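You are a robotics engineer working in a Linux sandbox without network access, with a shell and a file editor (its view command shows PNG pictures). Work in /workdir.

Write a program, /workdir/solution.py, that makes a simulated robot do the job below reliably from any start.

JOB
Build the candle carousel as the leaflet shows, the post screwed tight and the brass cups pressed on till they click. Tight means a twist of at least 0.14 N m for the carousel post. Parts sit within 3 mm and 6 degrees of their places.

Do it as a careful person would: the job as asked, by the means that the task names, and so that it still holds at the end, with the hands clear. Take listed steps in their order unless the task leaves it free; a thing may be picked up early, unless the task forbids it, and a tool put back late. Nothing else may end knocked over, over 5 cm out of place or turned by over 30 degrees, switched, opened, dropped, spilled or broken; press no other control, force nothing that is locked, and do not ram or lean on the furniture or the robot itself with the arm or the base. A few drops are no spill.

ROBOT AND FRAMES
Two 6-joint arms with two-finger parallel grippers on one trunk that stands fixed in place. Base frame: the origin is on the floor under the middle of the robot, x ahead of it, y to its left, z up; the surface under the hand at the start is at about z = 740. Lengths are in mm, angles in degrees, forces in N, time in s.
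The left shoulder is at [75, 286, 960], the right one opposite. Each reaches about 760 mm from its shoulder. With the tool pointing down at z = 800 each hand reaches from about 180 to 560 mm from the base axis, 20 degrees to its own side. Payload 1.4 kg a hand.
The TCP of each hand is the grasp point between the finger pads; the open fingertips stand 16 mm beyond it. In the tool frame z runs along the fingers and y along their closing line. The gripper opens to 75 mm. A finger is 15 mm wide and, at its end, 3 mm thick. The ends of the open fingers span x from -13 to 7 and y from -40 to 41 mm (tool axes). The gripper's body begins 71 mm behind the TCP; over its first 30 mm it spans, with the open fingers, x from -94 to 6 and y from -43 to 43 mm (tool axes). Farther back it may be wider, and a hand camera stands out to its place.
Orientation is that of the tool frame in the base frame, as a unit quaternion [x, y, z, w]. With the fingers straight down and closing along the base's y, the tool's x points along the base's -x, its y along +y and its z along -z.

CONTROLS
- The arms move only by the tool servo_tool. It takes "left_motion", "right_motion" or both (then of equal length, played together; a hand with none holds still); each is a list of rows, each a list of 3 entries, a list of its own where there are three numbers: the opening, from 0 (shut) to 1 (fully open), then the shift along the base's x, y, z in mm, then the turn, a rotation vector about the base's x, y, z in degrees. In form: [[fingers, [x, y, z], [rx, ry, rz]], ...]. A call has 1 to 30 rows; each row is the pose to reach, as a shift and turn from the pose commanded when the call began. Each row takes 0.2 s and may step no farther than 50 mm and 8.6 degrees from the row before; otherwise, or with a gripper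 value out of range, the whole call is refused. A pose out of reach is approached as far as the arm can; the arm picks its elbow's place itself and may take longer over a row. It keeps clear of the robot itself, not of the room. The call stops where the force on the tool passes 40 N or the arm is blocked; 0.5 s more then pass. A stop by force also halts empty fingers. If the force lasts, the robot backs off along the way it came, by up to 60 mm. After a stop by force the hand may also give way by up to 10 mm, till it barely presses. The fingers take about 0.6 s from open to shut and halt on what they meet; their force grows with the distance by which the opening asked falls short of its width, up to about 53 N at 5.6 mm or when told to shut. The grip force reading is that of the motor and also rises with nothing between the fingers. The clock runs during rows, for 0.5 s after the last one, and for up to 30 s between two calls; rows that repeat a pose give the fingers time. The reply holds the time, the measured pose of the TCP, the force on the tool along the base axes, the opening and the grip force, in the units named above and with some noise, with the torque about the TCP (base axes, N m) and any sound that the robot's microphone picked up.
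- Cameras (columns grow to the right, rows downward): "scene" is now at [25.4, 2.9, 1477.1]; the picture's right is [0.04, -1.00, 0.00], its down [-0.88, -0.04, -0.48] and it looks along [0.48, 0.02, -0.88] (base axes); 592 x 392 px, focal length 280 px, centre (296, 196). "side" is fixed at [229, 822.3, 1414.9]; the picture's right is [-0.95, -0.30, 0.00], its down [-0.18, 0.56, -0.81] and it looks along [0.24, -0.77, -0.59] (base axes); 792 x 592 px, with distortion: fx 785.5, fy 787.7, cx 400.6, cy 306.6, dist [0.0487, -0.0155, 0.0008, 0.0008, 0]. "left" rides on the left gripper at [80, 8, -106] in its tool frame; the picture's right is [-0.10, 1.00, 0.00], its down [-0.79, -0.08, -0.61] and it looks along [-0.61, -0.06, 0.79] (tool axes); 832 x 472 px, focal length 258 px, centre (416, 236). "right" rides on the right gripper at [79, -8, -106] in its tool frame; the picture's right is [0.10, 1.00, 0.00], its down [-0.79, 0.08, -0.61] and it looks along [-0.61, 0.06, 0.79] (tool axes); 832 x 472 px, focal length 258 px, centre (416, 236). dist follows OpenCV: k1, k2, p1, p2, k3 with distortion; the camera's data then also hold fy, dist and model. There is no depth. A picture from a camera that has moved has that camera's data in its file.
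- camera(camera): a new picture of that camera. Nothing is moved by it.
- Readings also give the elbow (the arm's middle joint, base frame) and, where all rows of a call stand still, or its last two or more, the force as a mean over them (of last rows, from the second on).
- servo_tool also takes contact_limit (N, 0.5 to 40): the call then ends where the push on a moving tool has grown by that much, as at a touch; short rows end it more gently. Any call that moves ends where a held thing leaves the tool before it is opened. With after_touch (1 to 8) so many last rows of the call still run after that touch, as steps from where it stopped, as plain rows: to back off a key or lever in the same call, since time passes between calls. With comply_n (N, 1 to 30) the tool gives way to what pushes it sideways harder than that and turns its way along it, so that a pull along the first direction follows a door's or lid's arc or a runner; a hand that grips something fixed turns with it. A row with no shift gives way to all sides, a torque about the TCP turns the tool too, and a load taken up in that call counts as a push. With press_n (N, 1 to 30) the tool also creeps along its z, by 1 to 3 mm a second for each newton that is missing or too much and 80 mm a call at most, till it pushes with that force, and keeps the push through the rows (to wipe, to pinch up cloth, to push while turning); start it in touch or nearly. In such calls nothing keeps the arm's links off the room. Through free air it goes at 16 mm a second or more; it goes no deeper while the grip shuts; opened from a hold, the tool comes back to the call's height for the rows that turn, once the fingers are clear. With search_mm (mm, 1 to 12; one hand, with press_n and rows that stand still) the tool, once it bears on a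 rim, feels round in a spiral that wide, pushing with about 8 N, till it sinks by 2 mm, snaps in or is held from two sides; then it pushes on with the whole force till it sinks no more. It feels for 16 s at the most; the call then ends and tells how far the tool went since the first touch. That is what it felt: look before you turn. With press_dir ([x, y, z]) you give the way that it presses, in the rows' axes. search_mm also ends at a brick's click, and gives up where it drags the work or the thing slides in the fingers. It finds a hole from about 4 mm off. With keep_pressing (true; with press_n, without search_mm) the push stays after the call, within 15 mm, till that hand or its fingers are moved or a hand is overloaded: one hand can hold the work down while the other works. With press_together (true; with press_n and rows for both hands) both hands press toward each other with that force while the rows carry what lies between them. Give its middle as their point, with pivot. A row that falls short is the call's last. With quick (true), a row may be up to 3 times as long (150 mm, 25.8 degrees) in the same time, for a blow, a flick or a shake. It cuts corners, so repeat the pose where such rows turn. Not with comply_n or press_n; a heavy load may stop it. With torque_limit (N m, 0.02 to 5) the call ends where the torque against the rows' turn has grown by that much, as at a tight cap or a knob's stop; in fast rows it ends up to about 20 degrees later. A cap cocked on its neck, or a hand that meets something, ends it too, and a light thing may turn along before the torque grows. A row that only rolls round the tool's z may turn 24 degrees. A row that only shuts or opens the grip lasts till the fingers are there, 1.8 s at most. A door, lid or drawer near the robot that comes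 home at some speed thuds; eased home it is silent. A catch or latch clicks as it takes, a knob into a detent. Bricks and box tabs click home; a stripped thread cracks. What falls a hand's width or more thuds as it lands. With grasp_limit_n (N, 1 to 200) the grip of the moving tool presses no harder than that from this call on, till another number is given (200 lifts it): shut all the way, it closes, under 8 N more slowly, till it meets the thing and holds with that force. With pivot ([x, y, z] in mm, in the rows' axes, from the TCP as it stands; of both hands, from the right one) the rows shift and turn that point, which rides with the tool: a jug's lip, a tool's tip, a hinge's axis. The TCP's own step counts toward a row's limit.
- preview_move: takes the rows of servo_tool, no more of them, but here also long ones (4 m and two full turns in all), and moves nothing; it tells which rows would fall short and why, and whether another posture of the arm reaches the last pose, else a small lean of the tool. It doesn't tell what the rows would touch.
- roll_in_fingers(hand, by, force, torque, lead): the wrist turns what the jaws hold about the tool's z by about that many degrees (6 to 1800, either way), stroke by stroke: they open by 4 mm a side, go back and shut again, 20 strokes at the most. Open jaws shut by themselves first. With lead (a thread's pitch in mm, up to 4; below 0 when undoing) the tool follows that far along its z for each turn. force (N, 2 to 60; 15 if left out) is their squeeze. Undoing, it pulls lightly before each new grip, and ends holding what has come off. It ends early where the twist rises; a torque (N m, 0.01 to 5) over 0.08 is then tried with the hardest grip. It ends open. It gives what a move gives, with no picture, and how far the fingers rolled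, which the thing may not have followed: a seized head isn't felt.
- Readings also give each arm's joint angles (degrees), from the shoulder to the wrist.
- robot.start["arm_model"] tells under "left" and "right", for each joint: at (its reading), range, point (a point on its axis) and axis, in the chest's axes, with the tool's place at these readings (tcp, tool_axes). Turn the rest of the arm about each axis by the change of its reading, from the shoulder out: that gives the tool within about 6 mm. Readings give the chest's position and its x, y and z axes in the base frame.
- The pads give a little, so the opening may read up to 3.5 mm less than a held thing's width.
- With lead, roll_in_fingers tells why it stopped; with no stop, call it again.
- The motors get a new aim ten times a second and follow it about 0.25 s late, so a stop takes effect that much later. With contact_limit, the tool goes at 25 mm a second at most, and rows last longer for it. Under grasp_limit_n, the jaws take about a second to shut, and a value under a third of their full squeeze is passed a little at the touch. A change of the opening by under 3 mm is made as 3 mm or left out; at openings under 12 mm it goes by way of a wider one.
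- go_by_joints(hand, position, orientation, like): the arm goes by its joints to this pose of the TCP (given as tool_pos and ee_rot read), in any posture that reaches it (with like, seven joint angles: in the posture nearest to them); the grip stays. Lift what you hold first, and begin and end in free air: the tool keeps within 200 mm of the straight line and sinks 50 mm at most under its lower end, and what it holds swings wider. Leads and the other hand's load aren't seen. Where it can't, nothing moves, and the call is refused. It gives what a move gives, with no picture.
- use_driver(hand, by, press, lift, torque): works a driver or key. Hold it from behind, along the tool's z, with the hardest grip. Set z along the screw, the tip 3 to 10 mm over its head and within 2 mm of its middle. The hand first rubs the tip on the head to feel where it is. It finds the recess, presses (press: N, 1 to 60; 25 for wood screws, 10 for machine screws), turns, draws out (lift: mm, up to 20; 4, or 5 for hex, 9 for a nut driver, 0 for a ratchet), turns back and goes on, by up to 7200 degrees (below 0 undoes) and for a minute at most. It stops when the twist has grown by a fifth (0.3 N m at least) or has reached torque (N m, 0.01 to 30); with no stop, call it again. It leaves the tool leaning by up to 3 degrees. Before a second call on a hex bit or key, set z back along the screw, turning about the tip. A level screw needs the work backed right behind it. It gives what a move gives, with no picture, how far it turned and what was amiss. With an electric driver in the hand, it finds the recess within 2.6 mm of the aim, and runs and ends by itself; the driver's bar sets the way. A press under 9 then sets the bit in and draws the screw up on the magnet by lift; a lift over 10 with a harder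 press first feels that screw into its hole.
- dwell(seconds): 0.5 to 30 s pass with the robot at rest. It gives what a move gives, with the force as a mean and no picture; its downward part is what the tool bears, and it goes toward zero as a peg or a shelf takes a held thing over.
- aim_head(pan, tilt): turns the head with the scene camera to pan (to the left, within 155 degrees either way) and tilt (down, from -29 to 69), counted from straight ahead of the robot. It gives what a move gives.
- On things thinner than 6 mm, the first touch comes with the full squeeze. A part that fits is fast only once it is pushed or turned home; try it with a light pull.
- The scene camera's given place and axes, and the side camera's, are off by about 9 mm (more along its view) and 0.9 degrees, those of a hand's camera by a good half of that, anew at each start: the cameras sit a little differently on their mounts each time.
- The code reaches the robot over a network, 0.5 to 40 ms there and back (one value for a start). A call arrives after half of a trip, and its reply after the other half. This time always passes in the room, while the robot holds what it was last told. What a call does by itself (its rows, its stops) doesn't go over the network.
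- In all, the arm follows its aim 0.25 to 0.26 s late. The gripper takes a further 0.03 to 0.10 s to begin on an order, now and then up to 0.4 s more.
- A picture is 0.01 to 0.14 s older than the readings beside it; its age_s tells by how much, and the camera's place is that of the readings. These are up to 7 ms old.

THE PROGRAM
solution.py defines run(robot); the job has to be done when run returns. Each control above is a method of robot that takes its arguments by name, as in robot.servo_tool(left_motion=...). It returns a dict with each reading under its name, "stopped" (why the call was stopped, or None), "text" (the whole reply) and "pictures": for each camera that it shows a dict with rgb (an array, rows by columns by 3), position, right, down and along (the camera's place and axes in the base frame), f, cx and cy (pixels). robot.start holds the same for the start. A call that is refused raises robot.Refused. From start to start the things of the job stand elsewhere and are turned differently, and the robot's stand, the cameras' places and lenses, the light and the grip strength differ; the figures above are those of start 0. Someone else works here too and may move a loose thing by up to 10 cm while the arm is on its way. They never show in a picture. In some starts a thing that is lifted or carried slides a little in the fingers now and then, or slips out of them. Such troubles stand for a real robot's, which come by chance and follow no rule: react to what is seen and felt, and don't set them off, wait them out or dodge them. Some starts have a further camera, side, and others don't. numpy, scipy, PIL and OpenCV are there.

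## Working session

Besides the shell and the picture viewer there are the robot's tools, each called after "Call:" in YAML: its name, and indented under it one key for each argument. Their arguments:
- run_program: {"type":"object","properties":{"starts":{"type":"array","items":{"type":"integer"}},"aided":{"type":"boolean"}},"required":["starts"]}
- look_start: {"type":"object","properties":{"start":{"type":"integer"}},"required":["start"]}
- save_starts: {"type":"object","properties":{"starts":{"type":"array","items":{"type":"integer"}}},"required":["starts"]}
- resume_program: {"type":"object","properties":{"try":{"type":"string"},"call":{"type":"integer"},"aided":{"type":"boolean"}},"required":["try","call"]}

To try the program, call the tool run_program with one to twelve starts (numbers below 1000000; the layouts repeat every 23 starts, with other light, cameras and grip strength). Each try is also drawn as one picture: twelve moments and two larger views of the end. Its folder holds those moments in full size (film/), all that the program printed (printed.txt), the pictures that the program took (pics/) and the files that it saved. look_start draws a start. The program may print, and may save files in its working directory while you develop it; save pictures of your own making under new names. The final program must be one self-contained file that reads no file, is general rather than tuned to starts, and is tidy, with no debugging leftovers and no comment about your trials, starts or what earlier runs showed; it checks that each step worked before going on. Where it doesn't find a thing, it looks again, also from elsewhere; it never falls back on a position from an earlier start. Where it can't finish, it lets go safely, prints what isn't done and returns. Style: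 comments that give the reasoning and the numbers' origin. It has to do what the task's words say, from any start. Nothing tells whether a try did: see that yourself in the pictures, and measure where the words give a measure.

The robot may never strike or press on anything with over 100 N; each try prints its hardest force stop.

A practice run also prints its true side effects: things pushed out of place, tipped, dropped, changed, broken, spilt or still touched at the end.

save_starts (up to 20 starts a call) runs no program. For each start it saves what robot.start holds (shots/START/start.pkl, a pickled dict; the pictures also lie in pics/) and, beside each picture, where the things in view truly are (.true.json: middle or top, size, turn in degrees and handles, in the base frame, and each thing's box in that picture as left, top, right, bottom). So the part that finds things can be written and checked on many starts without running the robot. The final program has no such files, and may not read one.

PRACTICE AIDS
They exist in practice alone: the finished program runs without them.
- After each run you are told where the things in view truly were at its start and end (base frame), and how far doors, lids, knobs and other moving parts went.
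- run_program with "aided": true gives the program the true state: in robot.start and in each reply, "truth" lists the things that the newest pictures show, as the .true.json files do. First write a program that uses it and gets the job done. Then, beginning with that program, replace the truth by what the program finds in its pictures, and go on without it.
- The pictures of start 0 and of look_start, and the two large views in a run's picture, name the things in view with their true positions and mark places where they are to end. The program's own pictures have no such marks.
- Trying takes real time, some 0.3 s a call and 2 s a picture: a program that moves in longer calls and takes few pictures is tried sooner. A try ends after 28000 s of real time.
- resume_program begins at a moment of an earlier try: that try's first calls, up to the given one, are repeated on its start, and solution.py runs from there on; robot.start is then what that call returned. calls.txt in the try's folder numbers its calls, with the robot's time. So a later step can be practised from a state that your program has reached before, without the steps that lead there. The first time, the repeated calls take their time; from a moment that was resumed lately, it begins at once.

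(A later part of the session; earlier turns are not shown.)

View /workdir/v/a.png

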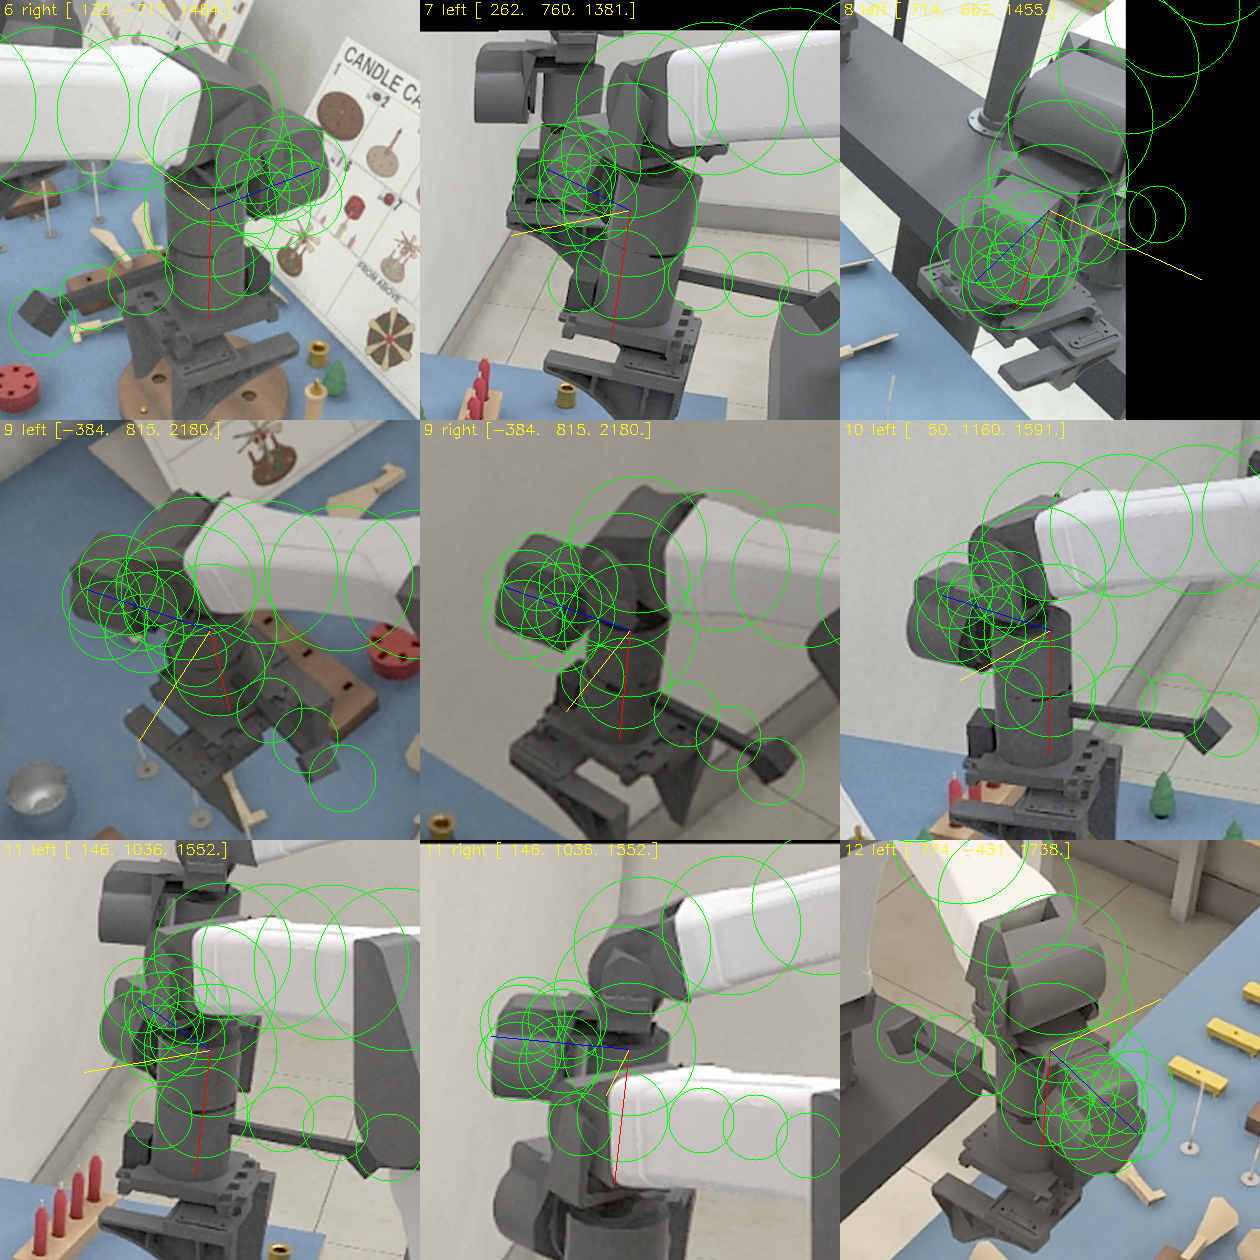

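```bash
cd /workdir && wc -l src/*.py && cat src/a_frames.py src/b_shapes.py src/d_arm.py
```

```text
   109 src/a_frames.py
   149 src/b_shapes.py
   258 src/c_vision.py
   269 src/d_arm.py
   109 src/e_calibrate.py
   192 src/f_parts.py
   170 src/g_world.py
   318 src/h_plan.py
   234 src/i_bench.py
   274 src/j_handle.py
   296 src/k_job.py
  2378 total
"""Builds the candle carousel in the leaflet's order: post, trees, cups, candles, hub, vanes.

The motors' readings miss the true hand by degrees, so everything rests on the hand cameras:
the arms are first calibrated on the carousel's base, every part is found by fitting its shape
to pictures, and each part is steered onto its seat with both of them in one picture.
Lengths are in mm, angles in degrees, and a pose is a 4 x 4 matrix.
"""
import copy
import itertools
import re
from functools import cache, cached_property

import cv2
import numpy as np
from scipy import ndimage
from scipy.optimize import least_squares
from scipy.spatial import ConvexHull, cKDTree
from scipy.spatial.transform import Rotation


class Trouble(Exception):
    """One attempt at a step went wrong; the caller may look again and retry."""


# ---------------------------------------------------------------------------------------------
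# Poses
# ---------------------------------------------------------------------------------------------

X, Y, Z = np.eye(3)
TABLE = 740.0


def norm(v):
    return np.linalg.norm(v, axis=-1)


def unit(v):
    return v / np.maximum(norm(v), 1e-9)[..., None]


def wrap(angle, period=360.0):
    return (angle + period / 2) % period - period / 2


def ramp(x, zero, one):
    return np.clip((x - zero) / (one - zero), 0, 1)


def shift(v):
    pose = np.eye(4)
    pose[:3, 3] = v
    return pose


def turn(rotvec, about=(0, 0, 0)):
    pose = np.eye(4)
    pose[:3, :3] = cv2.Rodrigues(np.radians(np.asarray(rotvec, float)))[0]
    pose[:3, 3] = about - pose[:3, :3] @ about
    return pose


def twist(step, about):
    """A turn by step[3:] about a point, then a shift by step[:3]."""
    return shift(step[:3]) @ turn(step[3:], about)


def inv(pose):
    return np.linalg.inv(pose)


def apply(pose, points):
    return np.asarray(points, float) @ pose[:3, :3].T + pose[:3, 3]


def ride(poses, points):
    """Points as each of several poses carries them."""
    return np.c_[points[:, :3], np.ones(len(points))] @ poses[..., :3, :].swapaxes(-1, -2)


def rotvec(pose):
    return Rotation.from_matrix(pose[..., :3, :3]).as_rotvec(degrees=True)


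def gap(to, start, point=(0, 0, 0)):
    """The twist from one pose to another, about a point given in the body's own frame."""
    return np.r_[apply(to, point) - apply(start, point), rotvec(to @ inv(start))]


def heading(v):
    return np.degrees(np.arctan2(v[1], v[0]))


def angle_between(a, b):
    return np.degrees(np.arctan2(norm(np.cross(a, b)), np.dot(a, b)))


def tilt(pose):
    return angle_between(pose[:3, 2], Z)


def swing(a, b):
    """The shortest rotation vector that takes direction a to direction b."""
    return unit(np.cross(a, b)) * angle_between(a, b)


def tool_pose(position, yaw=0.0, pitch=0.0, roll=0.0):
    """Fingers down, the camera looking along yaw; pitch leans the fingertips that way."""
    return (shift(position) @ turn(yaw * Z) @ turn(roll * X) @ turn(-pitch * Y)
            @ np.diag([-1.0, 1, -1, 1]))


# ---------------------------------------------------------------------------------------------
# Shapes. All sizes were measured in close pictures. A round part's origin is the middle of its
# underside, with z along its axis.
# ---------------------------------------------------------------------------------------------

def circle(radius, height, count=32, centre=(0, 0)):
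    a = np.radians(np.arange(count) * 360 / count)
    return np.c_[centre[0] + radius * np.cos(a), centre[1] + radius * np.sin(a),
                 np.full(count, float(height))]


def lathe(*profile, count=32, centre=(0, 0)):
    """A convex turned piece, from (radius, height) pairs."""
    return np.vstack([circle(r, z, count, centre) for r, z in profile])


def box(xs, ys, zs):
    return np.array(list(itertools.product(xs, ys, zs)), float)


def polar(radius, angle):
    return radius * np.array([np.cos(np.radians(angle)), np.sin(np.radians(angle))])


class Shape:
    """A union of convex pieces in one colour, perhaps with dark holes that open upwards.

    A `tip` is a thin piece in another colour: it is not looked for, but it is in the way.
    """

    def __init__(self, colour, pieces, mouths=None, tip=np.zeros((0, 3))):
        self.colour, self.pieces, self.mouths, self.tip = colour, pieces, mouths, tip
        self.corners = np.vstack(pieces)
        self.middle = (self.corners.min(0) + self.corners.max(0)) / 2
        self.above, self.within = -np.inf, np.inf  # edges count above this z and within this x

    def sunk(self, depth, within=np.inf):
        """The same shape with its foot that deep in a hole, where no camera sees it."""
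        shape = copy.copy(self)
        shape.above, shape.within = self.corners[:, 2].min() + depth, within
        return shape

    @cached_property
    def planes(self):
        return [np.unique(ConvexHull(piece).equations.round(4), axis=0) for piece in self.pieces]

    def distance(self, points):
        """From each point to the shape (a little short near corners); negative inside."""
        return np.min([(points @ p[:, :3].T + p[:, 3]).max(1) for p in self.planes], axis=0)

    def scatter(self, nearest, farthest, count):
        """Evenly spread points whose distance from the shape lies in a range."""
        points = np.random.default_rng(0).uniform(self.corners.min(0) - farthest,
                                                  self.corners.max(0) + farthest, (40000, 3))
        distance = self.distance(points)
        points = points[(distance > nearest) & (distance < farthest)]
        chosen, apart = [], np.full(len(points), np.inf)
        for _ in range(count):
            chosen.append(points[apart.argmax()])
            apart = np.minimum(apart, norm(points - chosen[-1]))
        return np.array(chosen)

    @cached_property
    def core(self):
        return self.scatter(-99, -0.8, 60)

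    @cached_property
    def halo(self):
        return self.scatter(4, 8, 80)

    @cached_property
    def skin(self):
        """Points about 4 mm apart on the surface, for checking clearance."""
        area = sum(ConvexHull(piece).area for piece in self.pieces)
        return np.vstack([self.tip, self.scatter(-1.5, 0.3, min(int(area / 16), 2500))])


class Group:
    """Shapes that move as one body: the first in its own frame, the others at poses on it."""

    def __init__(self, shape, others):
        self.middle, self.first, self.others = shape.middle, shape, others


def round_mouths(radius, height, centres, count=24):
    return (np.vstack([circle(radius, height, count, c) for c in centres]),
            np.vstack([circle(1, 0, count) for _ in centres]))


def slot_mouths(x0, x1, y, height, poses):
    t, one = np.linspace(0.15, 0.85, 5), np.ones(5)
    points = np.vstack([np.c_[x0 + (x1 - x0) * t, s * y * one, height * one] for s in (-1, 1)]
                       + [np.c_[x * one, y * (2 * t - 1), height * one] for x in (x0, x1)])
    outward = np.repeat([-Y, Y, -X, X], 5, axis=0)
    return (np.vstack([apply(pose, points) for pose in poses]),
            np.vstack([outward @ pose[:3, :3].T for pose in poses]))


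def bevelled(xs, ys, zs, bevel=0.6):
    inner = [np.add(span, (bevel, -bevel)) for span in (xs, ys, zs)]
    return np.vstack([box(xs, *inner[1:]), box(inner[0], ys, inner[2]), box(*inner[:2], zs)])


def fingers(width):
    """Both fingers in the tool frame. A station is z, near x, far x and thickness."""
    stations = [(16, 6.5, -3.9, 2.8), (12, 5.6, -7.9, 3.4), (0, 6.8, -18.2, 5.4),
                (-12, 6.8, -25.4, 7.8), (-30, 6.8, -33.3, 15.4), (-55, 6.8, -52, 25.8)]
    pieces = []
    for side in (-1, 1):
        rings = [np.array([[near, 0, z], [far, 0, z], [near, t, z], [far, min(t, 3 + t / 5), z]])
                 * [1, side, 1] + side * width / 2 * Y for z, near, far, t in stations]
        pieces += [np.vstack(rings[a:b]) for a, b in ((0, 3), (2, 4), (3, 5), (4, 6))]
    return Shape("dark", pieces)


def gripper(width):
    """All of the hand that its own camera sees: fingers, their sliders and the body."""
    slider = width / 2 + 28
    return Shape("dark", fingers(width).pieces + [box((-70, 8), (-slider, slider), (-72, -55)),
                                                  box((-94, 10), (-50, 50), (-125, -62))])


HOLES = [polar(54, 45 + 90 * k) for k in range(4)]
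PINS = [polar(78, 90 * k) for k in range(4)]
BASE = Shape("brown", [lathe((98, 0), (100, 2.2), (100, 17), (97, 20), count=96)],
             round_mouths(8.4, 19, HOLES))
PIN = Shape("brass", [lathe((3.9, 0), (3.9, 4), (3.1, 6.1), count=16)])
POST = Shape("beech", [lathe((13, 0), (14, 1), (14, 31), (9, 39)), lathe((9, 39), (7.9, 113.5)),
                       lathe((7.9, 113.5), (10.9, 120.5), (10.9, 123.5))],
             tip=lathe((6, 125), (3, 131), (3, 138), (3, 145), count=4))
TREE = Shape("green", [lathe((7, 0), (8, 1), (8, 8.5)),
                       lathe((14.3, 8.5), (14.3, 15.7), (9.3, 25.7)),
                       lathe((11.7, 25.7), (11.7, 30.6), (5.9, 38.1)),
                       lathe((8.1, 38.1), (8.1, 39.6), (0.8, 54.2))])
CUP = Shape("brass", [lathe((11.7, 0), (12.4, 0.7), (12.4, 2.6), (10.8, 9)),
                      lathe((10.8, 9), (9.6, 20.7)), lathe((9.6, 20.7), (12.7, 23.4), (12.7, 24.4))])
CANDLE = Shape("red", [lathe((6.3, 0), (7, 0.7), (7, 59.5), (2.6, 69.5))],
               tip=lathe((1, 78), count=2))
SLOTS = [turn(60 * k * Z) for k in range(6)]
HUB = Shape("red", [lathe((16, 0), (28, 5), (28, 30.3), (27.3, 31), count=64)])
SLOTTED_HUB = Shape("red", HUB.pieces, slot_mouths(14.8, 24.15, 3.15, 29.9, SLOTS))
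# A vane's origin is where the tenon leaves the bar; x runs out to the blade, the tenon along -z.
VANE = Shape("birch", [
    bevelled((-5.5, 34.3), (-5, 5), (0, 12)),
    np.vstack([box((-4.5, 4.5), (-3, 3), (1, -12)), box((-3.5, 3.5), (-2, 2), (-13,))]),
    apply(shift(6 * Z) @ turn(30 * X), np.vstack([
        box((x,), (-half, half), (-1.2, 1.2)) for x, half in ((28, 7), (85.6, 19), (94.5, 12))]))])


# ---------------------------------------------------------------------------------------------
# Arms. Link lengths and joint ranges are those of robot.start["arm_model"]; a posture is the
# six joints that move. `side` is 1 for the left arm and -1 for the right.
# ---------------------------------------------------------------------------------------------

LINKS = np.array([[60, 0, 960], [20, 0, 0], [0, 0, 264.05], [245.05, 0, 60], [74, 0, 0],
                  [0, 0, 0]])
WRIST = np.array([-44.05, 0, -166.3])  # where the last two axes cross, in the tool frame
FLANGE = shift([166.3, 0, -44.05]) @ turn(90 * Y)
# The elbow is straight at 13.8. Under about 31 the hand drifts by centimetres that the readings
# don't show, so it is kept above that.
LOWEST = np.array([-148, -88, 32, -88, 2, -118.0])
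HIGHEST = np.array([173, 118, 175, 88, 178, 118.0])
STIFFNESS = np.array([1.4, 1.4, 1.4, 0.175, 0.175, 0.175])  # N m per degree, from pushing
# Front edge (x) and top (z) of the slab that bears the arms, and the 10 mm the robot keeps from it.
PLATFORM = np.array([170.0, 900.0])


def joint_axes(side):
    return np.array([-side * Z, Y, Y, Y, side * Z, -side * X])


@cache
def joint_terms(side):
    """A joint's pose on the link before it is terms[0] + sin * terms[1] + (1 - cos) * terms[2]."""
    cross = np.pad(np.cross(np.eye(3), joint_axes(side)[:, None]), ((0, 0), (0, 1), (0, 1)))
    return np.array([shift(link) for link in LINKS]), cross, cross @ cross


def link_poses(side, postures):
    """The poses of the six links and of the tool, for one posture or an array of them."""
    angles = np.radians(np.subtract(postures, [0, 0, 90, 0, 90, 0]))[..., None, None]
    terms = joint_terms(side)
    steps = terms[0] + np.sin(angles) * terms[1] + (1 - np.cos(angles)) * terms[2]
    poses = list(itertools.accumulate([shift(300 * side * Y), *np.moveaxis(steps, -3, 0), FLANGE],
                                      np.matmul))
    return np.stack(poses[1:], axis=-3)


def forward(side, postures):
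    return link_poses(side, postures)[..., 6, :, :]


def joint_room(postures):
    return np.minimum(postures - LOWEST, HIGHEST - postures).min(-1)


def inverse(side, poses):
    """The elbow-up posture for each tool pose, and the degrees left to the nearest joint stop."""
    upper, lower = LINKS[2, 2], norm(LINKS[3])
    bend = np.arctan2(LINKS[3, 2], LINKS[3, 0])
    wrist = poses[..., :3, :3] @ WRIST + poses[..., :3, 3] - LINKS[0] - 300 * side * Y
    bearing = np.arctan2(wrist[..., 1], wrist[..., 0])
    cos, sin = np.cos(bearing), np.sin(bearing)
    ahead = cos[..., None] * poses[..., 0, :3] + sin[..., None] * poses[..., 1, :3]
    across = cos[..., None] * poses[..., 1, :3] - sin[..., None] * poses[..., 0, :3]
    dip = np.arctan2(-poses[..., 2, 2], ahead[..., 2])
    out = norm(wrist[..., :2]) - LINKS[1, 0] - LINKS[4, 0] * np.cos(dip)
    up = wrist[..., 2] + LINKS[4, 0] * np.sin(dip)
    elbow = np.arccos(np.clip((out**2 + up**2 - upper**2 - lower**2) / (2 * upper * lower), -1, 1))
    shoulder = np.arctan2(out, up) - np.arctan2(lower * np.sin(elbow), upper + lower * np.cos(elbow))
    postures = np.degrees(np.stack([
        -side * bearing, shoulder, elbow + bend, dip - shoulder - elbow - bend + np.pi / 2,
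        np.pi / 2 + side * np.arcsin(np.clip(across[..., 2], -1, 1)),
        -side * np.arctan2(across[..., 0], across[..., 1])], axis=-1))
    return postures, joint_room(postures)


def bent(posture):
    """Draws a stretched arm in by a few mm, so that its elbow stays safe when it sags."""
    return posture + max(LOWEST[2] + 7 - posture[2], 0) * np.array([0, -0.5, 1, -0.5, 0, 0])


def gravity_torques(side, postures):
    """N m on each joint, from rough masses (kg) at the middles of the links and in the hand."""
    links = link_poses(side, postures)
    at = links[..., :6, :2, 3]
    centres = np.concatenate([(at[..., 1:4, :] + at[..., 2:5, :]) / 2, np.array(
        [[-44, 0, -146, 1], [-36, 0, -91, 1]]) @ links[..., 6, :2, :].swapaxes(-1, -2)], axis=-2)
    borne = np.triu(np.ones((6, 5)), -1) * [1.4, 1.0, 0.45, 0.4, 0.75]  # by each joint
    levers = 9.81e-3 * (borne @ centres - borne.sum(1)[:, None] * at)
    axes = (links[..., :6, :2, :3] * joint_axes(side)[:, None]).sum(-1)
    return axes[..., 1] * levers[..., 0] - axes[..., 0] * levers[..., 1]


def densify(postures, step):
    return np.vstack([np.linspace(a, b, int(np.abs(b - a).max() / step) + 2)[:-1]
                      for a, b in zip(postures, postures[1:])] + [postures[-1]])


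def straight(start, goal, point=(0, 0, 0)):
    """Poses along the way on which a point of the tool goes straight; the start is left out."""
    step = gap(goal, start, point)
    count = int(max(norm(step[:3]) / 10, norm(step[3:]) / 4)) + 1
    return np.array([twist(step * k / count, apply(start, point)) @ start
                     for k in range(1, count + 1)])


def camera_pose(picture):
    pose = shift(picture["position"])
    u, _, v = np.linalg.svd(np.c_[picture["right"], picture["down"], picture["along"]])
    pose[:3, :3] = u @ v
    return pose


class Arm:
    """One arm. Poses are true poses unless they are called readings or aims; postures are
    always as the motors count them."""

    # What separates the readings from the truth: six joint offsets, each joint's sag in degrees
    # per N m, and a twist of the arm's foot. Means and sigmas, from calibrating a dozen arms.
    TYPICAL = np.array([0, 0.5, -0.5, 0, 0, 0, 0, 0.03, 0.03, 0.4, 0.6, 0, 0, 0, 0, 0, -1.2, 0])
    DOUBT = np.array([0.6, 1, 1, 2.5, 2.5, 2.5, 0.01, 0.03, 0.05, 0.25, 0.3, 0.01,
                      12, 6, 6, 0.3, 0.4, 0.01])

    def __init__(self, robot, name):
        self.robot, self.name = robot, name
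        self.side = 1 if name == "left" else -1
        self.shoulder = LINKS[0] + 300 * self.side * Y
        self.errors = self.TYPICAL
        self.opening = 75.0
        self.load, self.load_width = None, 0.0  # the part in the fingers
        self.snaps = 0
        self.adrift = False  # after a stop, the pose that is now commanded is only roughly known
        self.note(robot.start)
        self.aim = self.reading
        self.given_mount = inv(self.reading) @ camera_pose(robot.start["pictures"][name])
        self.mount, self.mounts = self.given_mount, []

    def note(self, reply):
        self.reply = reply
        self.reading = shift(reply[self.name + "_tool_pos"])
        self.reading[:3, :3] = Rotation.from_quat(reply[self.name + "_ee_rot"]).as_matrix()
        self.width = reply[self.name + "_gripper_width"]
        self.force = np.array(reply[self.name + "_contact_force"])
        self.snaps += bool(re.search(r"^heard.*(snap|click)", reply["text"], re.MULTILINE))

    def joint_errors(self, postures):
        return self.errors[:6] + self.errors[6:12] * gravity_torques(self.side, postures)

    def links(self, postures):
        return (twist(self.errors[12:], self.shoulder)
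                @ link_poses(self.side, postures + self.joint_errors(postures)))

    def tool(self, postures):
        return self.links(postures)[..., 6, :, :]

    def true(self, readings):
        return self.tool(inverse(self.side, readings)[0])

    def solve(self, poses):
        """Postures for tool poses, and the degrees that each leaves to the nearest joint stop."""
        joints = inverse(self.side, inv(twist(self.errors[12:], self.shoulder)) @ poses)[0]
        postures = joints - self.joint_errors(joints - self.errors[:6])
        return postures, joint_room(postures)

    @property
    def pose(self):
        return self.true(self.reading)

    @property
    def posture(self):
        return inverse(self.side, self.reading)[0]

    @property
    def lead(self):
        """How far each joint's aim is ahead of it."""
        return inverse(self.side, self.aim)[0] - self.posture

    def look(self):
        picture = self.robot.camera(camera=self.name)["pictures"][self.name]
        if len(self.mounts) < 7:  # one rounded reading is 0.4 mm off, the median of seven isn't
            self.mounts.append(gap(inv(self.reading) @ camera_pose(picture), self.given_mount))
        self.reading = camera_pose(picture) @ inv(self.given_mount)
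        shot = Shot(picture, np.eye(4))
        shot.arm, shot.reading, shot.width = self, self.reading, self.width
        return self.place(shot)

    def place(self, shot):
        """Gives one of this arm's pictures its pose and its blind area, by the calibration."""
        shot.tool = self.true(shot.reading)
        shot.eye = shot.tool @ self.mount
        shot.hidden = shot.mask(gripper(shot.width), shot.tool, 2)
        return shot

    def send(self, aims, **options):
        """Commands rows of poses as the motors read them; returns why it stopped, if it did."""
        for first in range(0, len(aims), 30):
            batch = aims[first:first + 30]
            rows = [[self.opening / 75, *gap(aim, self.aim).reshape(2, 3).tolist()]
                    for aim in batch]
            self.note(self.robot.servo_tool(**{self.name + "_motion": rows}, **options))
            stopped = self.reply["stopped"]
            short = re.search(r"out of reach.*?row (\d+).*?short by ([\d.]+)", self.reply["text"])
            if stopped:
                self.aim, self.adrift = self.reading, True
            elif short:  # the command got part of the way to that row, and its lead remains
                before, row = [self.aim, *batch][int(short[1]) - 1:][:2]
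                step = gap(row, before)
                step *= ramp(float(short[2]), norm(step[:3]) + 0.1, 0)
                self.aim, self.adrift = twist(step, before[:3, 3]) @ before, True
                stopped = "out of reach"
            else:
                self.aim = batch[-1]
            if self.load and self.width < max(self.load_width - 7, self.load_width / 3):
                lost, self.load = self.load, None
                raise Trouble(f"a {lost.kind.name} slipped out of the {self.name} hand")
            if stopped:
                return stopped
        return None

    def rest(self, always=False):
        """To be called in free air, where the commanded pose is close to the reading."""
        if self.adrift or always:
            self.aim, self.adrift = self.reading, False

    def follow(self, postures, pace=1.0, **options):
        """Goes through postures at that share of the top speed, easing in and out so that the
        soft joints don't swing on."""
        postures = np.clip(postures, LOWEST + [0.5, 0.5, -5, 0.5, 0.5, 0.5], HIGHEST - 0.5)
        fine = densify(np.vstack([inverse(self.side, self.aim)[0], postures]), 0.5)
        poses = forward(self.side, fine)
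        length = np.r_[0, np.cumsum(np.maximum.reduce([
            norm(np.diff(poses[:, :3, 3], axis=0)) / 42,
            norm(rotvec(poses[1:] @ inv(poses[:-1]))) / 8,
            np.abs(np.diff(fine, axis=0))[:, :4].max(1) / 6]))]
        for count in itertools.count(1):
            k = np.arange(1, count + 1)
            done = np.cumsum(np.minimum.reduce([np.full(count, pace), 0.35 * k, 0.2 * k[::-1]]))
            if done[-1] >= length[-1]:
                break
        return self.send(forward(self.side, np.column_stack([
            np.interp(done / done[-1] * length[-1], length, joint) for joint in fine.T])), **options)

    def move(self, goal, pace=0.4, **options):
        """Straight to a pose. The lead that the joints have now makes up for their sag."""
        return self.follow(self.solve(straight(self.pose, goal))[0] + self.lead, pace, **options)

    def lean(self, *offsets, rows=3, **options):
        """Shifts the aim through offsets from where it is now. In free air the hand follows to
        within a mm or two; against something fixed the arm is a spring of about 0.7 N/mm."""
        corners = np.vstack([np.zeros(3), *offsets]) @ self.pose[:3, :3] @ self.reading[:3, :3].T
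        return self.send([shift(step) @ self.aim for a, b in zip(corners, corners[1:])
                          for step in np.linspace(a, b, rows + 1)[1:]], **options)

    def settle(self, goal, within, tries=3):
        """Moves the aim by what is missing till the hand is there."""
        for _ in range(tries):
            miss = goal[:3, 3] - self.pose[:3, 3]
            if (np.abs(miss) < within).all() or self.lean(np.clip(0.8 * miss, -5, 5), rows=2):
                return

    def spring(self, force, point, postures):
        """The leads with which the joints make a force at a point, and no other."""
        links = self.links(postures)[..., :6, :3, :]
        axes = (links[..., :3] * joint_axes(self.side)[:, None]).sum(-1)
        return np.cross(axes, point - links[..., 3]) @ force / 1000 / STIFFNESS

    def relax(self, lead):
        """Stops pushing: `lead` is what it was in free air."""
        self.follow([self.posture + lead], 0.3)

    def grip(self, opening, force=200):
        self.opening = opening
        if opening:
            self.load = None
        self.send([self.aim] * 2, grasp_limit_n=force)
```

```bash
cd /workdir && cat src/h_plan.py
```

```text
# ---------------------------------------------------------------------------------------------
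# Planning: which hand takes which part how, and where it is set down on the way if need be
# ---------------------------------------------------------------------------------------------

PAD = np.array([0.5, 0, 11.5])  # the middle of the pads' ends, 4.5 mm short of the tips
HARDEST_CLICK = 28  # N; the cups snap on at 13 N or more
SPINS = np.array([turn(a * Z) for a in range(0, 360, 12)])


class Grasp:
    """`pose` is the tool in the part's frame, `width` what lies between the pads.

    `awkward` is what it costs to put the part into its seat this way. A `loose` grasp only
    serves to bring it nearer, and the part may turn in it. One that comes at a `skew` to the
    part's faces turns it by `squaring` (in the tool frame) as the fingers shut.
    """

    def __init__(self, at, orientation, pitch, width, slack, cost, awkward=0.0, loose=False,
                 skew=0.0):
        square, self.pose = (shift(at) @ orientation @ tool_pose(np.zeros(3), yaw, pitch)
                             @ shift(-PAD) for yaw in (skew - wrap(skew, 90), skew))
        self.squaring = inv(square) @ self.pose
        self.width, self.opening, self.cost, self.loose = width, width + 2 * slack, cost, loose
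        # Beyond a pitch of 20 the camera sees a seat too flatly to tell how far away it is, and
        # below -10 the part hides it.
        self.awkward = awkward + max(pitch - 20, -10 - pitch, 0) / 5


def round_grasps(height, width, steepest=45, awkward=0.0):
    """Across the axis. Pitches beyond `steepest` only serve to turn a fallen part over."""
    pitches = [-45, -30, -15, 0, 10, 20, 30, 38, 45, 55, 63, 75, 90, 105, 125, 135, 150, 170, 195,
               215, -55, -38]
    return [Grasp(height * Z, np.eye(4), pitch, width, 7,
                  min(abs(pitch - 15) / 40, 1) + (abs(pitch) > steepest), awkward)
            for pitch in pitches]


def rolled_grasps(height, width, rolls):
    """For a round part that stands very far or very near: the higher up it is held and the more
    the hand is rolled, the farther the hand can lean before it meets the table."""
    return [Grasp(height * Z, turn(roll * X), pitch, width, 7, 3 + abs(roll) / 24, np.inf, True)
            for roll in rolls for pitch in (45, 50, -30)]


def lying_grasps(height, width, skews):
    """For a fallen part that lies far away or hemmed in: from above, askew to its axis."""
    return [Grasp(height * Z, turn(end * Y), pitch, width, 6 + abs(wrap(skew, 90)) / 6,
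                  7 + abs(wrap(skew, 90)) / 16, np.inf, True, skew)
            for end in (-90, 90) for pitch in (-25, 0, 22, 42) for skew in skews]


def vane_grasps():
    """Grasps from the sides of the vane's length, each facing either way at several pitches.

    The first ones hold the bar by its sides with the camera over the tenon, and only they put
    it in. A far vane is only reached by a leaning hand, which has to take it as it can.
    """
    square = [(0, 0, (11, 0, 8.5), 10), (0, 180, (16, 0, 8.5), 10)] + [
        (side, yaw, at, width) for side, at, width in
        ((90, (20, -2, 6), 12), (180, (21, 0, 3.5), 10), (270, (20, 2, 6), 12)) for yaw in (0, 180)]
    grasps = [Grasp(at, turn(side * X) @ turn(yaw * Z), pitch, width, 5,
                    (side > 90) + abs(pitch - 10) / 50, np.inf if side else yaw / 20)
              for side, yaw, at, width in square for pitch in (-35, -20, 0, 15, 26, 38)]
    loose = [(side, yaw, 0, (22, 0, 8), 11, (-20, 0, 15, 26))  # upright in the rack
             for side in (-13, 13) for yaw in (0, 180)]
    loose += [(side, yaw, skew, at, width, (-20, 0, 15, 26, 38, 44))  # as it lies, in three ways
              for sides, at, width in (((61, 71, 83, 95, 105), (22, -2, 6), 12),
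                                       ((10, 22, 33, 58), (24, -1, 8), 13),
                                       ((170, 192, 212), (24, 0, 4), 11))
              for side in sides for yaw in (0, 180) for skew in (-32, -16, 0, 16, 32)]
    loose += [(81, yaw, 0, (0, -5, z), 9, (15, 26, 32, 38))  # on its side, by the tenon's ends
              for yaw, z in ((90, -8.8), (-90, -12))]
    loose += [(side, yaw, 0, (0, 0, -8.8), 9, (0,))  # the same upside down, to roll it over
              for side in (143, 149, 155, 161, 190) for yaw in (90, -90)]
    return grasps + [Grasp(at, turn(side * X) @ turn(yaw * Z), pitch, width, 5 + abs(skew) / 4,
                           3 + abs(pitch - 10) / 50 + abs(skew) / 16 + abs(wrap(side, 90)) / 20
                           + (yaw % 180 > 0),
                           np.inf, True, skew)
                     for side, yaw, skew, at, width, pitches in loose for pitch in pitches]


# Trees are held by their widest tier, and by the top one to stand a fallen one up; the post by its
# neck. A candle is best held low: with a longer lever it turns in the fingers when its foot rubs
# on the cup.
GRASPS = {"post": round_grasps(90, 19.5) + lying_grasps(60, 17.5, (-30, 0, 30)),
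          "tree": round_grasps(14, 28.5) + rolled_grasps(28, 23.4, (-12, 0, 12))
          + [Grasp(38 * Z, np.eye(4), pitch, 16, 8, 2, np.inf) for pitch in (-58, -54, 63, 67)]
          + lying_grasps(14, 28.5, (-25, 0, 25)) + lying_grasps(29, 23.4, (-25, 0, 25)),
          "cup": round_grasps(10, 24) + rolled_grasps(17, 24, (-24, -12, 12, 24))
          + lying_grasps(12, 24, (-90, -68, -22, 0, 22, 68, 90)),
          "candle": round_grasps(27, 14, 60) + round_grasps(45, 14, 60, 2.5)
          + lying_grasps(33, 14, (-44, -22, 0, 22, 44)),
          "hub": round_grasps(18, 56) + rolled_grasps(20, 56, (-12, 12))
          + lying_grasps(18, 56, (0,)),
          "vane": vane_grasps()}


def way_out(tools):
    """The steepest way up on which open fingers stay beside what they have let go."""
    closing = tools[..., :3, 1]
    return unit(Z - closing * closing[..., 2:])


def lifted(tools, distance):
    tools = tools.copy()
    tools[..., :3, 3] += distance * way_out(tools)
    return tools


def stance_costs(arm, tools, grasp, room, push=0):
    """How cramped each tool pose is, by the joints' stops and by things nearby; inf if too much."""
    cost = np.full(len(tools), np.inf)
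    postures, slack = arm.solve(tools)
    above, slack_above = arm.solve(lifted(tools, 35))
    slack = np.minimum(slack, slack_above + 2)
    k = np.flatnonzero(slack > 3)
    if len(k):
        # Fingertips have to come close to what is under them, but to nothing beside them. The
        # lower one of a rolled hand may brush the table as it opens, and so may a loose grasp.
        free = room.clearance(arm, np.array([postures[k], above[k]]), grasp.opening,
                              tips_rise=11).min(0)
        under = room.around(tools[k], finger_balls(grasp.opening),
                            5 * np.abs(tools[k, 2:3, 1]) + 5 * grasp.loose)
        cramped = 4 * ramp(free, 16, 3) ** 2 + 5 * ramp(free, 7, 3) + 5 * (under < 0.8)
        strained = 1.5 * ramp(slack[k], 14, 3) ** 2 + np.abs(postures[k, 5]) / 400
        if push:  # pushing takes an aim far beyond the hand, which must not be in the robot
            aims = postures[k] + arm.spring(-push * Z, tools[k, None, :3, 3], postures[k])
            balls = hand_balls(grasp.width)
            spare = (from_platform(ride(forward(arm.side, aims), balls)) - balls[:, 3]).min(-1)
            strained += 12 * ramp(spare, 5, -15)
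        cost[k] = np.where((free > 3) & (under > -2.2), cramped + strained, np.inf)
    return cost


def stances(ways, kind, poses, room, push=0):
    """For each pose of a part and each way (arm, grasp): the best stance's cost and tool pose."""
    spins = SPINS if kind.round else SPINS[:1]
    poses, costs, best = np.reshape(poses, (-1, 1, 4, 4)) @ spins, [], []
    for arm, grasp in ways:
        tools = poses @ grasp.pose
        cost = np.full(tools.shape[:2], np.inf)
        # The closing line's slope: a rolling part is taken squarely, a loose grasp nearly so.
        slope = 0.45 if grasp.loose else 0.12 if kind.round else 1
        downward = (tools[..., 2, 2] < -0.2) & (np.abs(tools[..., 2, 1]) < slope)
        if downward.any():
            cost[downward] = stance_costs(arm, tools[downward], grasp, room, push)
        costs.append(cost.min(1) + grasp.cost / 2)
        best.append(tools[np.arange(len(poses)), cost.argmin(1)])
    return np.stack(costs, axis=1), np.stack(best, axis=1)


def resting_places(part, room, bare):
    """Poses on free spots of the table in which the part can be let go.

    Returns them, the risk of each, and for each the index of the pose in which it comes to rest.
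    """
    kind = part.kind
    spots = box(range(220, 600, 20), range(-400, 401, 20), [TABLE + 20])
    cells = tuple(np.int32((spots[:, :2] - CORNER) / CELL).T)
    free = np.minimum(room.from_things(spots, 99), CELL * ndimage.distance_transform_edt(bare)[cells])
    # Roomy spots that both arms reach are best; they are taken well apart.
    merit = np.where(free > 28, np.minimum(free, 80) - norm(spots[:, :2] - [340, 0]) / 10, -np.inf)
    places = [apply(part.pose, kind.shape.middle)[:2]]
    while len(places) < (14 if kind.round else 24) and np.isfinite(merit.max()):
        places.append(spots[merit.argmax(), :2])
        merit[norm(spots[:, :2] - places[-1]) < 45] = -np.inf
    # Each entry: which way is up, at what height, the risk, and the entry that it settles into.
    if kind.round:
        releases = [(Z, 0, 0, 0)]
        if tilt(part.pose) > 20:
            releases += [(kind.rests[1][0], 0, 1, 1), (leaning(kind.rocks), 0, 0.5, 0)]
        if tilt(part.pose) > 135:
            releases.append((leaning(90 + kind.rocks), 0, 1.5, 1))
    else:
        releases = [(BLADE_FLAT, 0, 0, 0), (TIPS_FLAT, 0, 0.3, 0), (ON_SIDE, 0, 0, 2)]
        if part.pose[2, 2] > 0.95:
            releases.append((NEARLY_UPRIGHT, 0, 2, 0))
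        elif part.pose[2, 1] > 0.1:
            releases += [(TIPS_ON_SIDE, 0, 1, 2), (UPSIDE_DOWN, 0, 0, 4)]
    poses, risks, settles, firsts = [], [], [], []
    for up, height, risk, into in releases:
        firsts.append(len(poses))
        own = [kind.resting(up, yaw, place, height) for place in places
               for yaw in ([0] if up is Z else range(0, 360, 20))]
        poses, risks = poses + own, risks + [risk] * len(own)
        alike = len(own) // len(places) if releases[into][0] is Z else 1
        settles += [firsts[into] + k // alike for k in range(len(own))]
    poses, settles = np.array(poses), np.array(settles)
    points = ride(poses, kind.shape.core)
    free = np.minimum(room.from_things(points, 30), norm(points[..., :2] - room.base[:2]) - 100)
    free = free.min(1) - 3
    cells = np.clip(np.int32((points[..., :2] - CORNER) / CELL), 0, np.subtract(GRID, 1))
    good = (free > 8) & bare[cells[..., 0], cells[..., 1]].all(1)
    good &= good[settles]
    return poses[good], (risks + ramp(free, 20, 8))[good], (np.cumsum(good) - 1)[settles[good]]


def worth_trying(ways, part, room, loose_too):
    """Indices of ways to plan with: of the many loose grasps only the easiest few."""
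    firm = [k for k, (_, grasp) in enumerate(ways) if not grasp.loose]
    if not loose_too:
        return firm
    ease = stances(ways, part.kind, [part.pose], room)[0][0] + part.failures
    return firm + [k for k in ease.argsort() if ways[k][1].loose and np.isfinite(ease[k])][:40]


class Leg:
    """One carry: an arm takes the part with `grasp` at tool pose `take` and lets go at `put`."""

    EFFORT = 2.0  # a further carry is worth this much in stance costs

    def __init__(self, bench, part, seats, via_table=False, direct=True):
        """The first carry of the cheapest chain from the part's pose to any of the seats; without
        seats, a carry to some other place."""
        kind, held, ways = part.kind, part in bench.held(), bench.ways(part.kind.name)
        room, later = bench.room(part), bench.room(part, rotor=not kind.round)
        tried = [part.choice] * held + worth_trying(ways, part, room, via_table and not held)
        ways, failures = [ways[k] for k in tried], part.failures[tried]
        places, risks, settles = [], 0, []
        if via_table:
            places, risks, settles = resting_places(part, later, bench.bare)
        poses = [part.pose, *(seat.pose for seat in seats), *places]
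        first_place = 1 + len(seats)

        def everywhere(ways, failures):
            costs, tools = map(np.concatenate, zip(
                stances(ways, kind, poses[:1], room),
                stances(ways, kind, poses[1:first_place], room, HARDEST_CLICK * (kind.shape is CUP)),
                stances(ways, kind, places, later)))
            costs[:first_place] += failures
            costs[1:first_place] += [grasp.awkward for _, grasp in ways]
            return costs, tools

        costs, tools = everywhere(ways, failures)
        if bench.built("vane"):  # the rotor may turn, so reaching under it is a risk
            costs[0] += 6 * np.isinf(stances(ways, kind, poses[:1], later)[0][0])
        to_go = np.r_[np.inf, np.zeros(len(seats)), np.full(len(places), np.inf)]
        for _ in range(3 * via_table):
            onward = costs[first_place:] + (costs + to_go[:, None]).min(0) + self.EFFORT
            to_go[first_place:] = onward.min(1)[settles] + risks
        to_go[1:first_place] = 0 if direct else np.inf
        if via_table and not seats:
            to_go[1:] = risks + 20 * (norm(places[:, :2, 3] - part.pose[:2, 3]) < 80)
        best = 0 if held else (costs[0] + (costs + to_go[:, None]).min(0)).argmin()
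        self.part, self.choice, (self.arm, self.grasp) = part, tried[best], ways[best]
        costs, tools = costs[:, best], tools[:, best]
        if held:
            # It goes on as it now lies in the fingers; any place is better than none.
            actual = copy.copy(self.grasp)
            actual.pose, actual.loose = inv(part.held), kind.round and actual.loose
            new_costs, new_tools = (v[:, 0] for v in everywhere([(self.arm, actual)], failures[0]))
            tools = np.where(np.isfinite(new_costs)[:, None, None], new_tools, tools)
            costs = np.r_[0, np.minimum(new_costs, costs + 60)[1:]]
            to_go[first_place:] = np.minimum(to_go[first_place:], 50)
        goal = (costs + to_go).argmin()
        self.cost = costs[0] + costs[goal] + to_go[goal] + self.EFFORT
        self.take, self.put, self.goal = tools[0], tools[goal], poses[goal]
        self.seat = seats[goal - 1] if 0 < goal < first_place else None
        self.rest = places[settles[goal - first_place]] if goal >= first_place else self.goal


def raised(arm, posture, height, slant=(0, 0)):
    """Postures that take the TCP up to a height: in a line as far as the arm reaches, then on
    by turning the shoulder."""
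    pose = arm.tool(posture)
    steps = [shift([*np.multiply(slant, min(dz, 100)), dz]) @ pose
             for dz in np.arange(0, max(height - pose[2, 3], 0) + 10, 10)]
    postures, slack = arm.solve(np.array(steps))
    postures = np.vstack([posture, postures[1:][np.minimum.accumulate(slack[1:]) > 2]])
    while arm.tool(postures[-1])[2, 3] < height - 5 and postures[-1, 1] > -40:
        postures = np.vstack([postures, np.minimum(postures[-1] + [0, -2, 0, 2, 0, 0], HIGHEST - 2)])
    return postures


def best_slant(arm, posture, room, load):
    """How far to go aside for each mm up, so that the hand comes out from among things."""
    def tightest(slant):
        free = room.clearance(arm, raised(arm, posture, 980, slant), arm.opening, load)
        return (free - np.minimum(free[0] + np.arange(len(free)) - 2.5, 12)).min()

    if tightest((0, 0)) > 0:
        return 0, 0
    return max((polar(steep, angle) for steep in (0, 0.2, 0.45, 0.9) for angle in range(0, 360, 30)),
               key=lambda slant: min(tightest(slant), 1) - norm(slant))


def route(arm, goal, room, load=None, over=95):
    """A way through the joints to a posture: up, across and down, no higher than it has to be.

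    Far moves keep `over` mm above the table: 95 clears any loose part, wherever it has been put.
    """
    start = arm.posture
    hang = 16 if load is None else max(16, arm.pose[2, 3] - apply(arm.pose, load)[:, 2].min())
    far = norm(gap(arm.tool(goal), arm.pose)[:3]) > 40 or np.abs(goal - start).max() > 15
    lowest = TABLE + over + hang if far else 0
    heights = [lowest, *range(int(max(lowest, 850)) + 25, 1100, 25)]
    detours = [np.zeros(6)] + [np.array([swerve, -20 * pull, 25 * pull, -5 * pull, 0, 0])
                               for pull in (1, 0, 2) for swerve in (0, -20, 20) if pull or swerve]
    ends = room.clearance(arm, np.array([start, goal]), arm.opening, load).min()
    out, back = (best_slant(arm, posture, room, load) for posture in (start, goal))
    best = (-np.inf, None)
    for detour, height in itertools.product(detours, heights):
        up, down = raised(arm, start, height, out), raised(arm, goal, height, back)[::-1]
        via = np.clip((up[-1] + down[0]) / 2 + detour, LOWEST + 2, HIGHEST - 2)
        across = densify(np.array([up[-1], via, down[0]]), 1.0)
        path = densify(np.vstack([up, across, down]), 1.0)
        if arm.tool(across)[:, 2, 3].min() < lowest - 15:
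            continue
        free = room.clearance(arm, path, arm.opening, load).min()
        if free > min(ends - 2.5, 15) and room.clearance(
                arm, across, arm.opening, load).min() > (15 if far else ends - 2.5):
            return path
        best = max(best, (free, path), key=lambda option: option[0])
    if best[0] < min(ends - 3, 5):
        raise Trouble(f"no clear way for the {arm.name} arm")
    return best[1]
```

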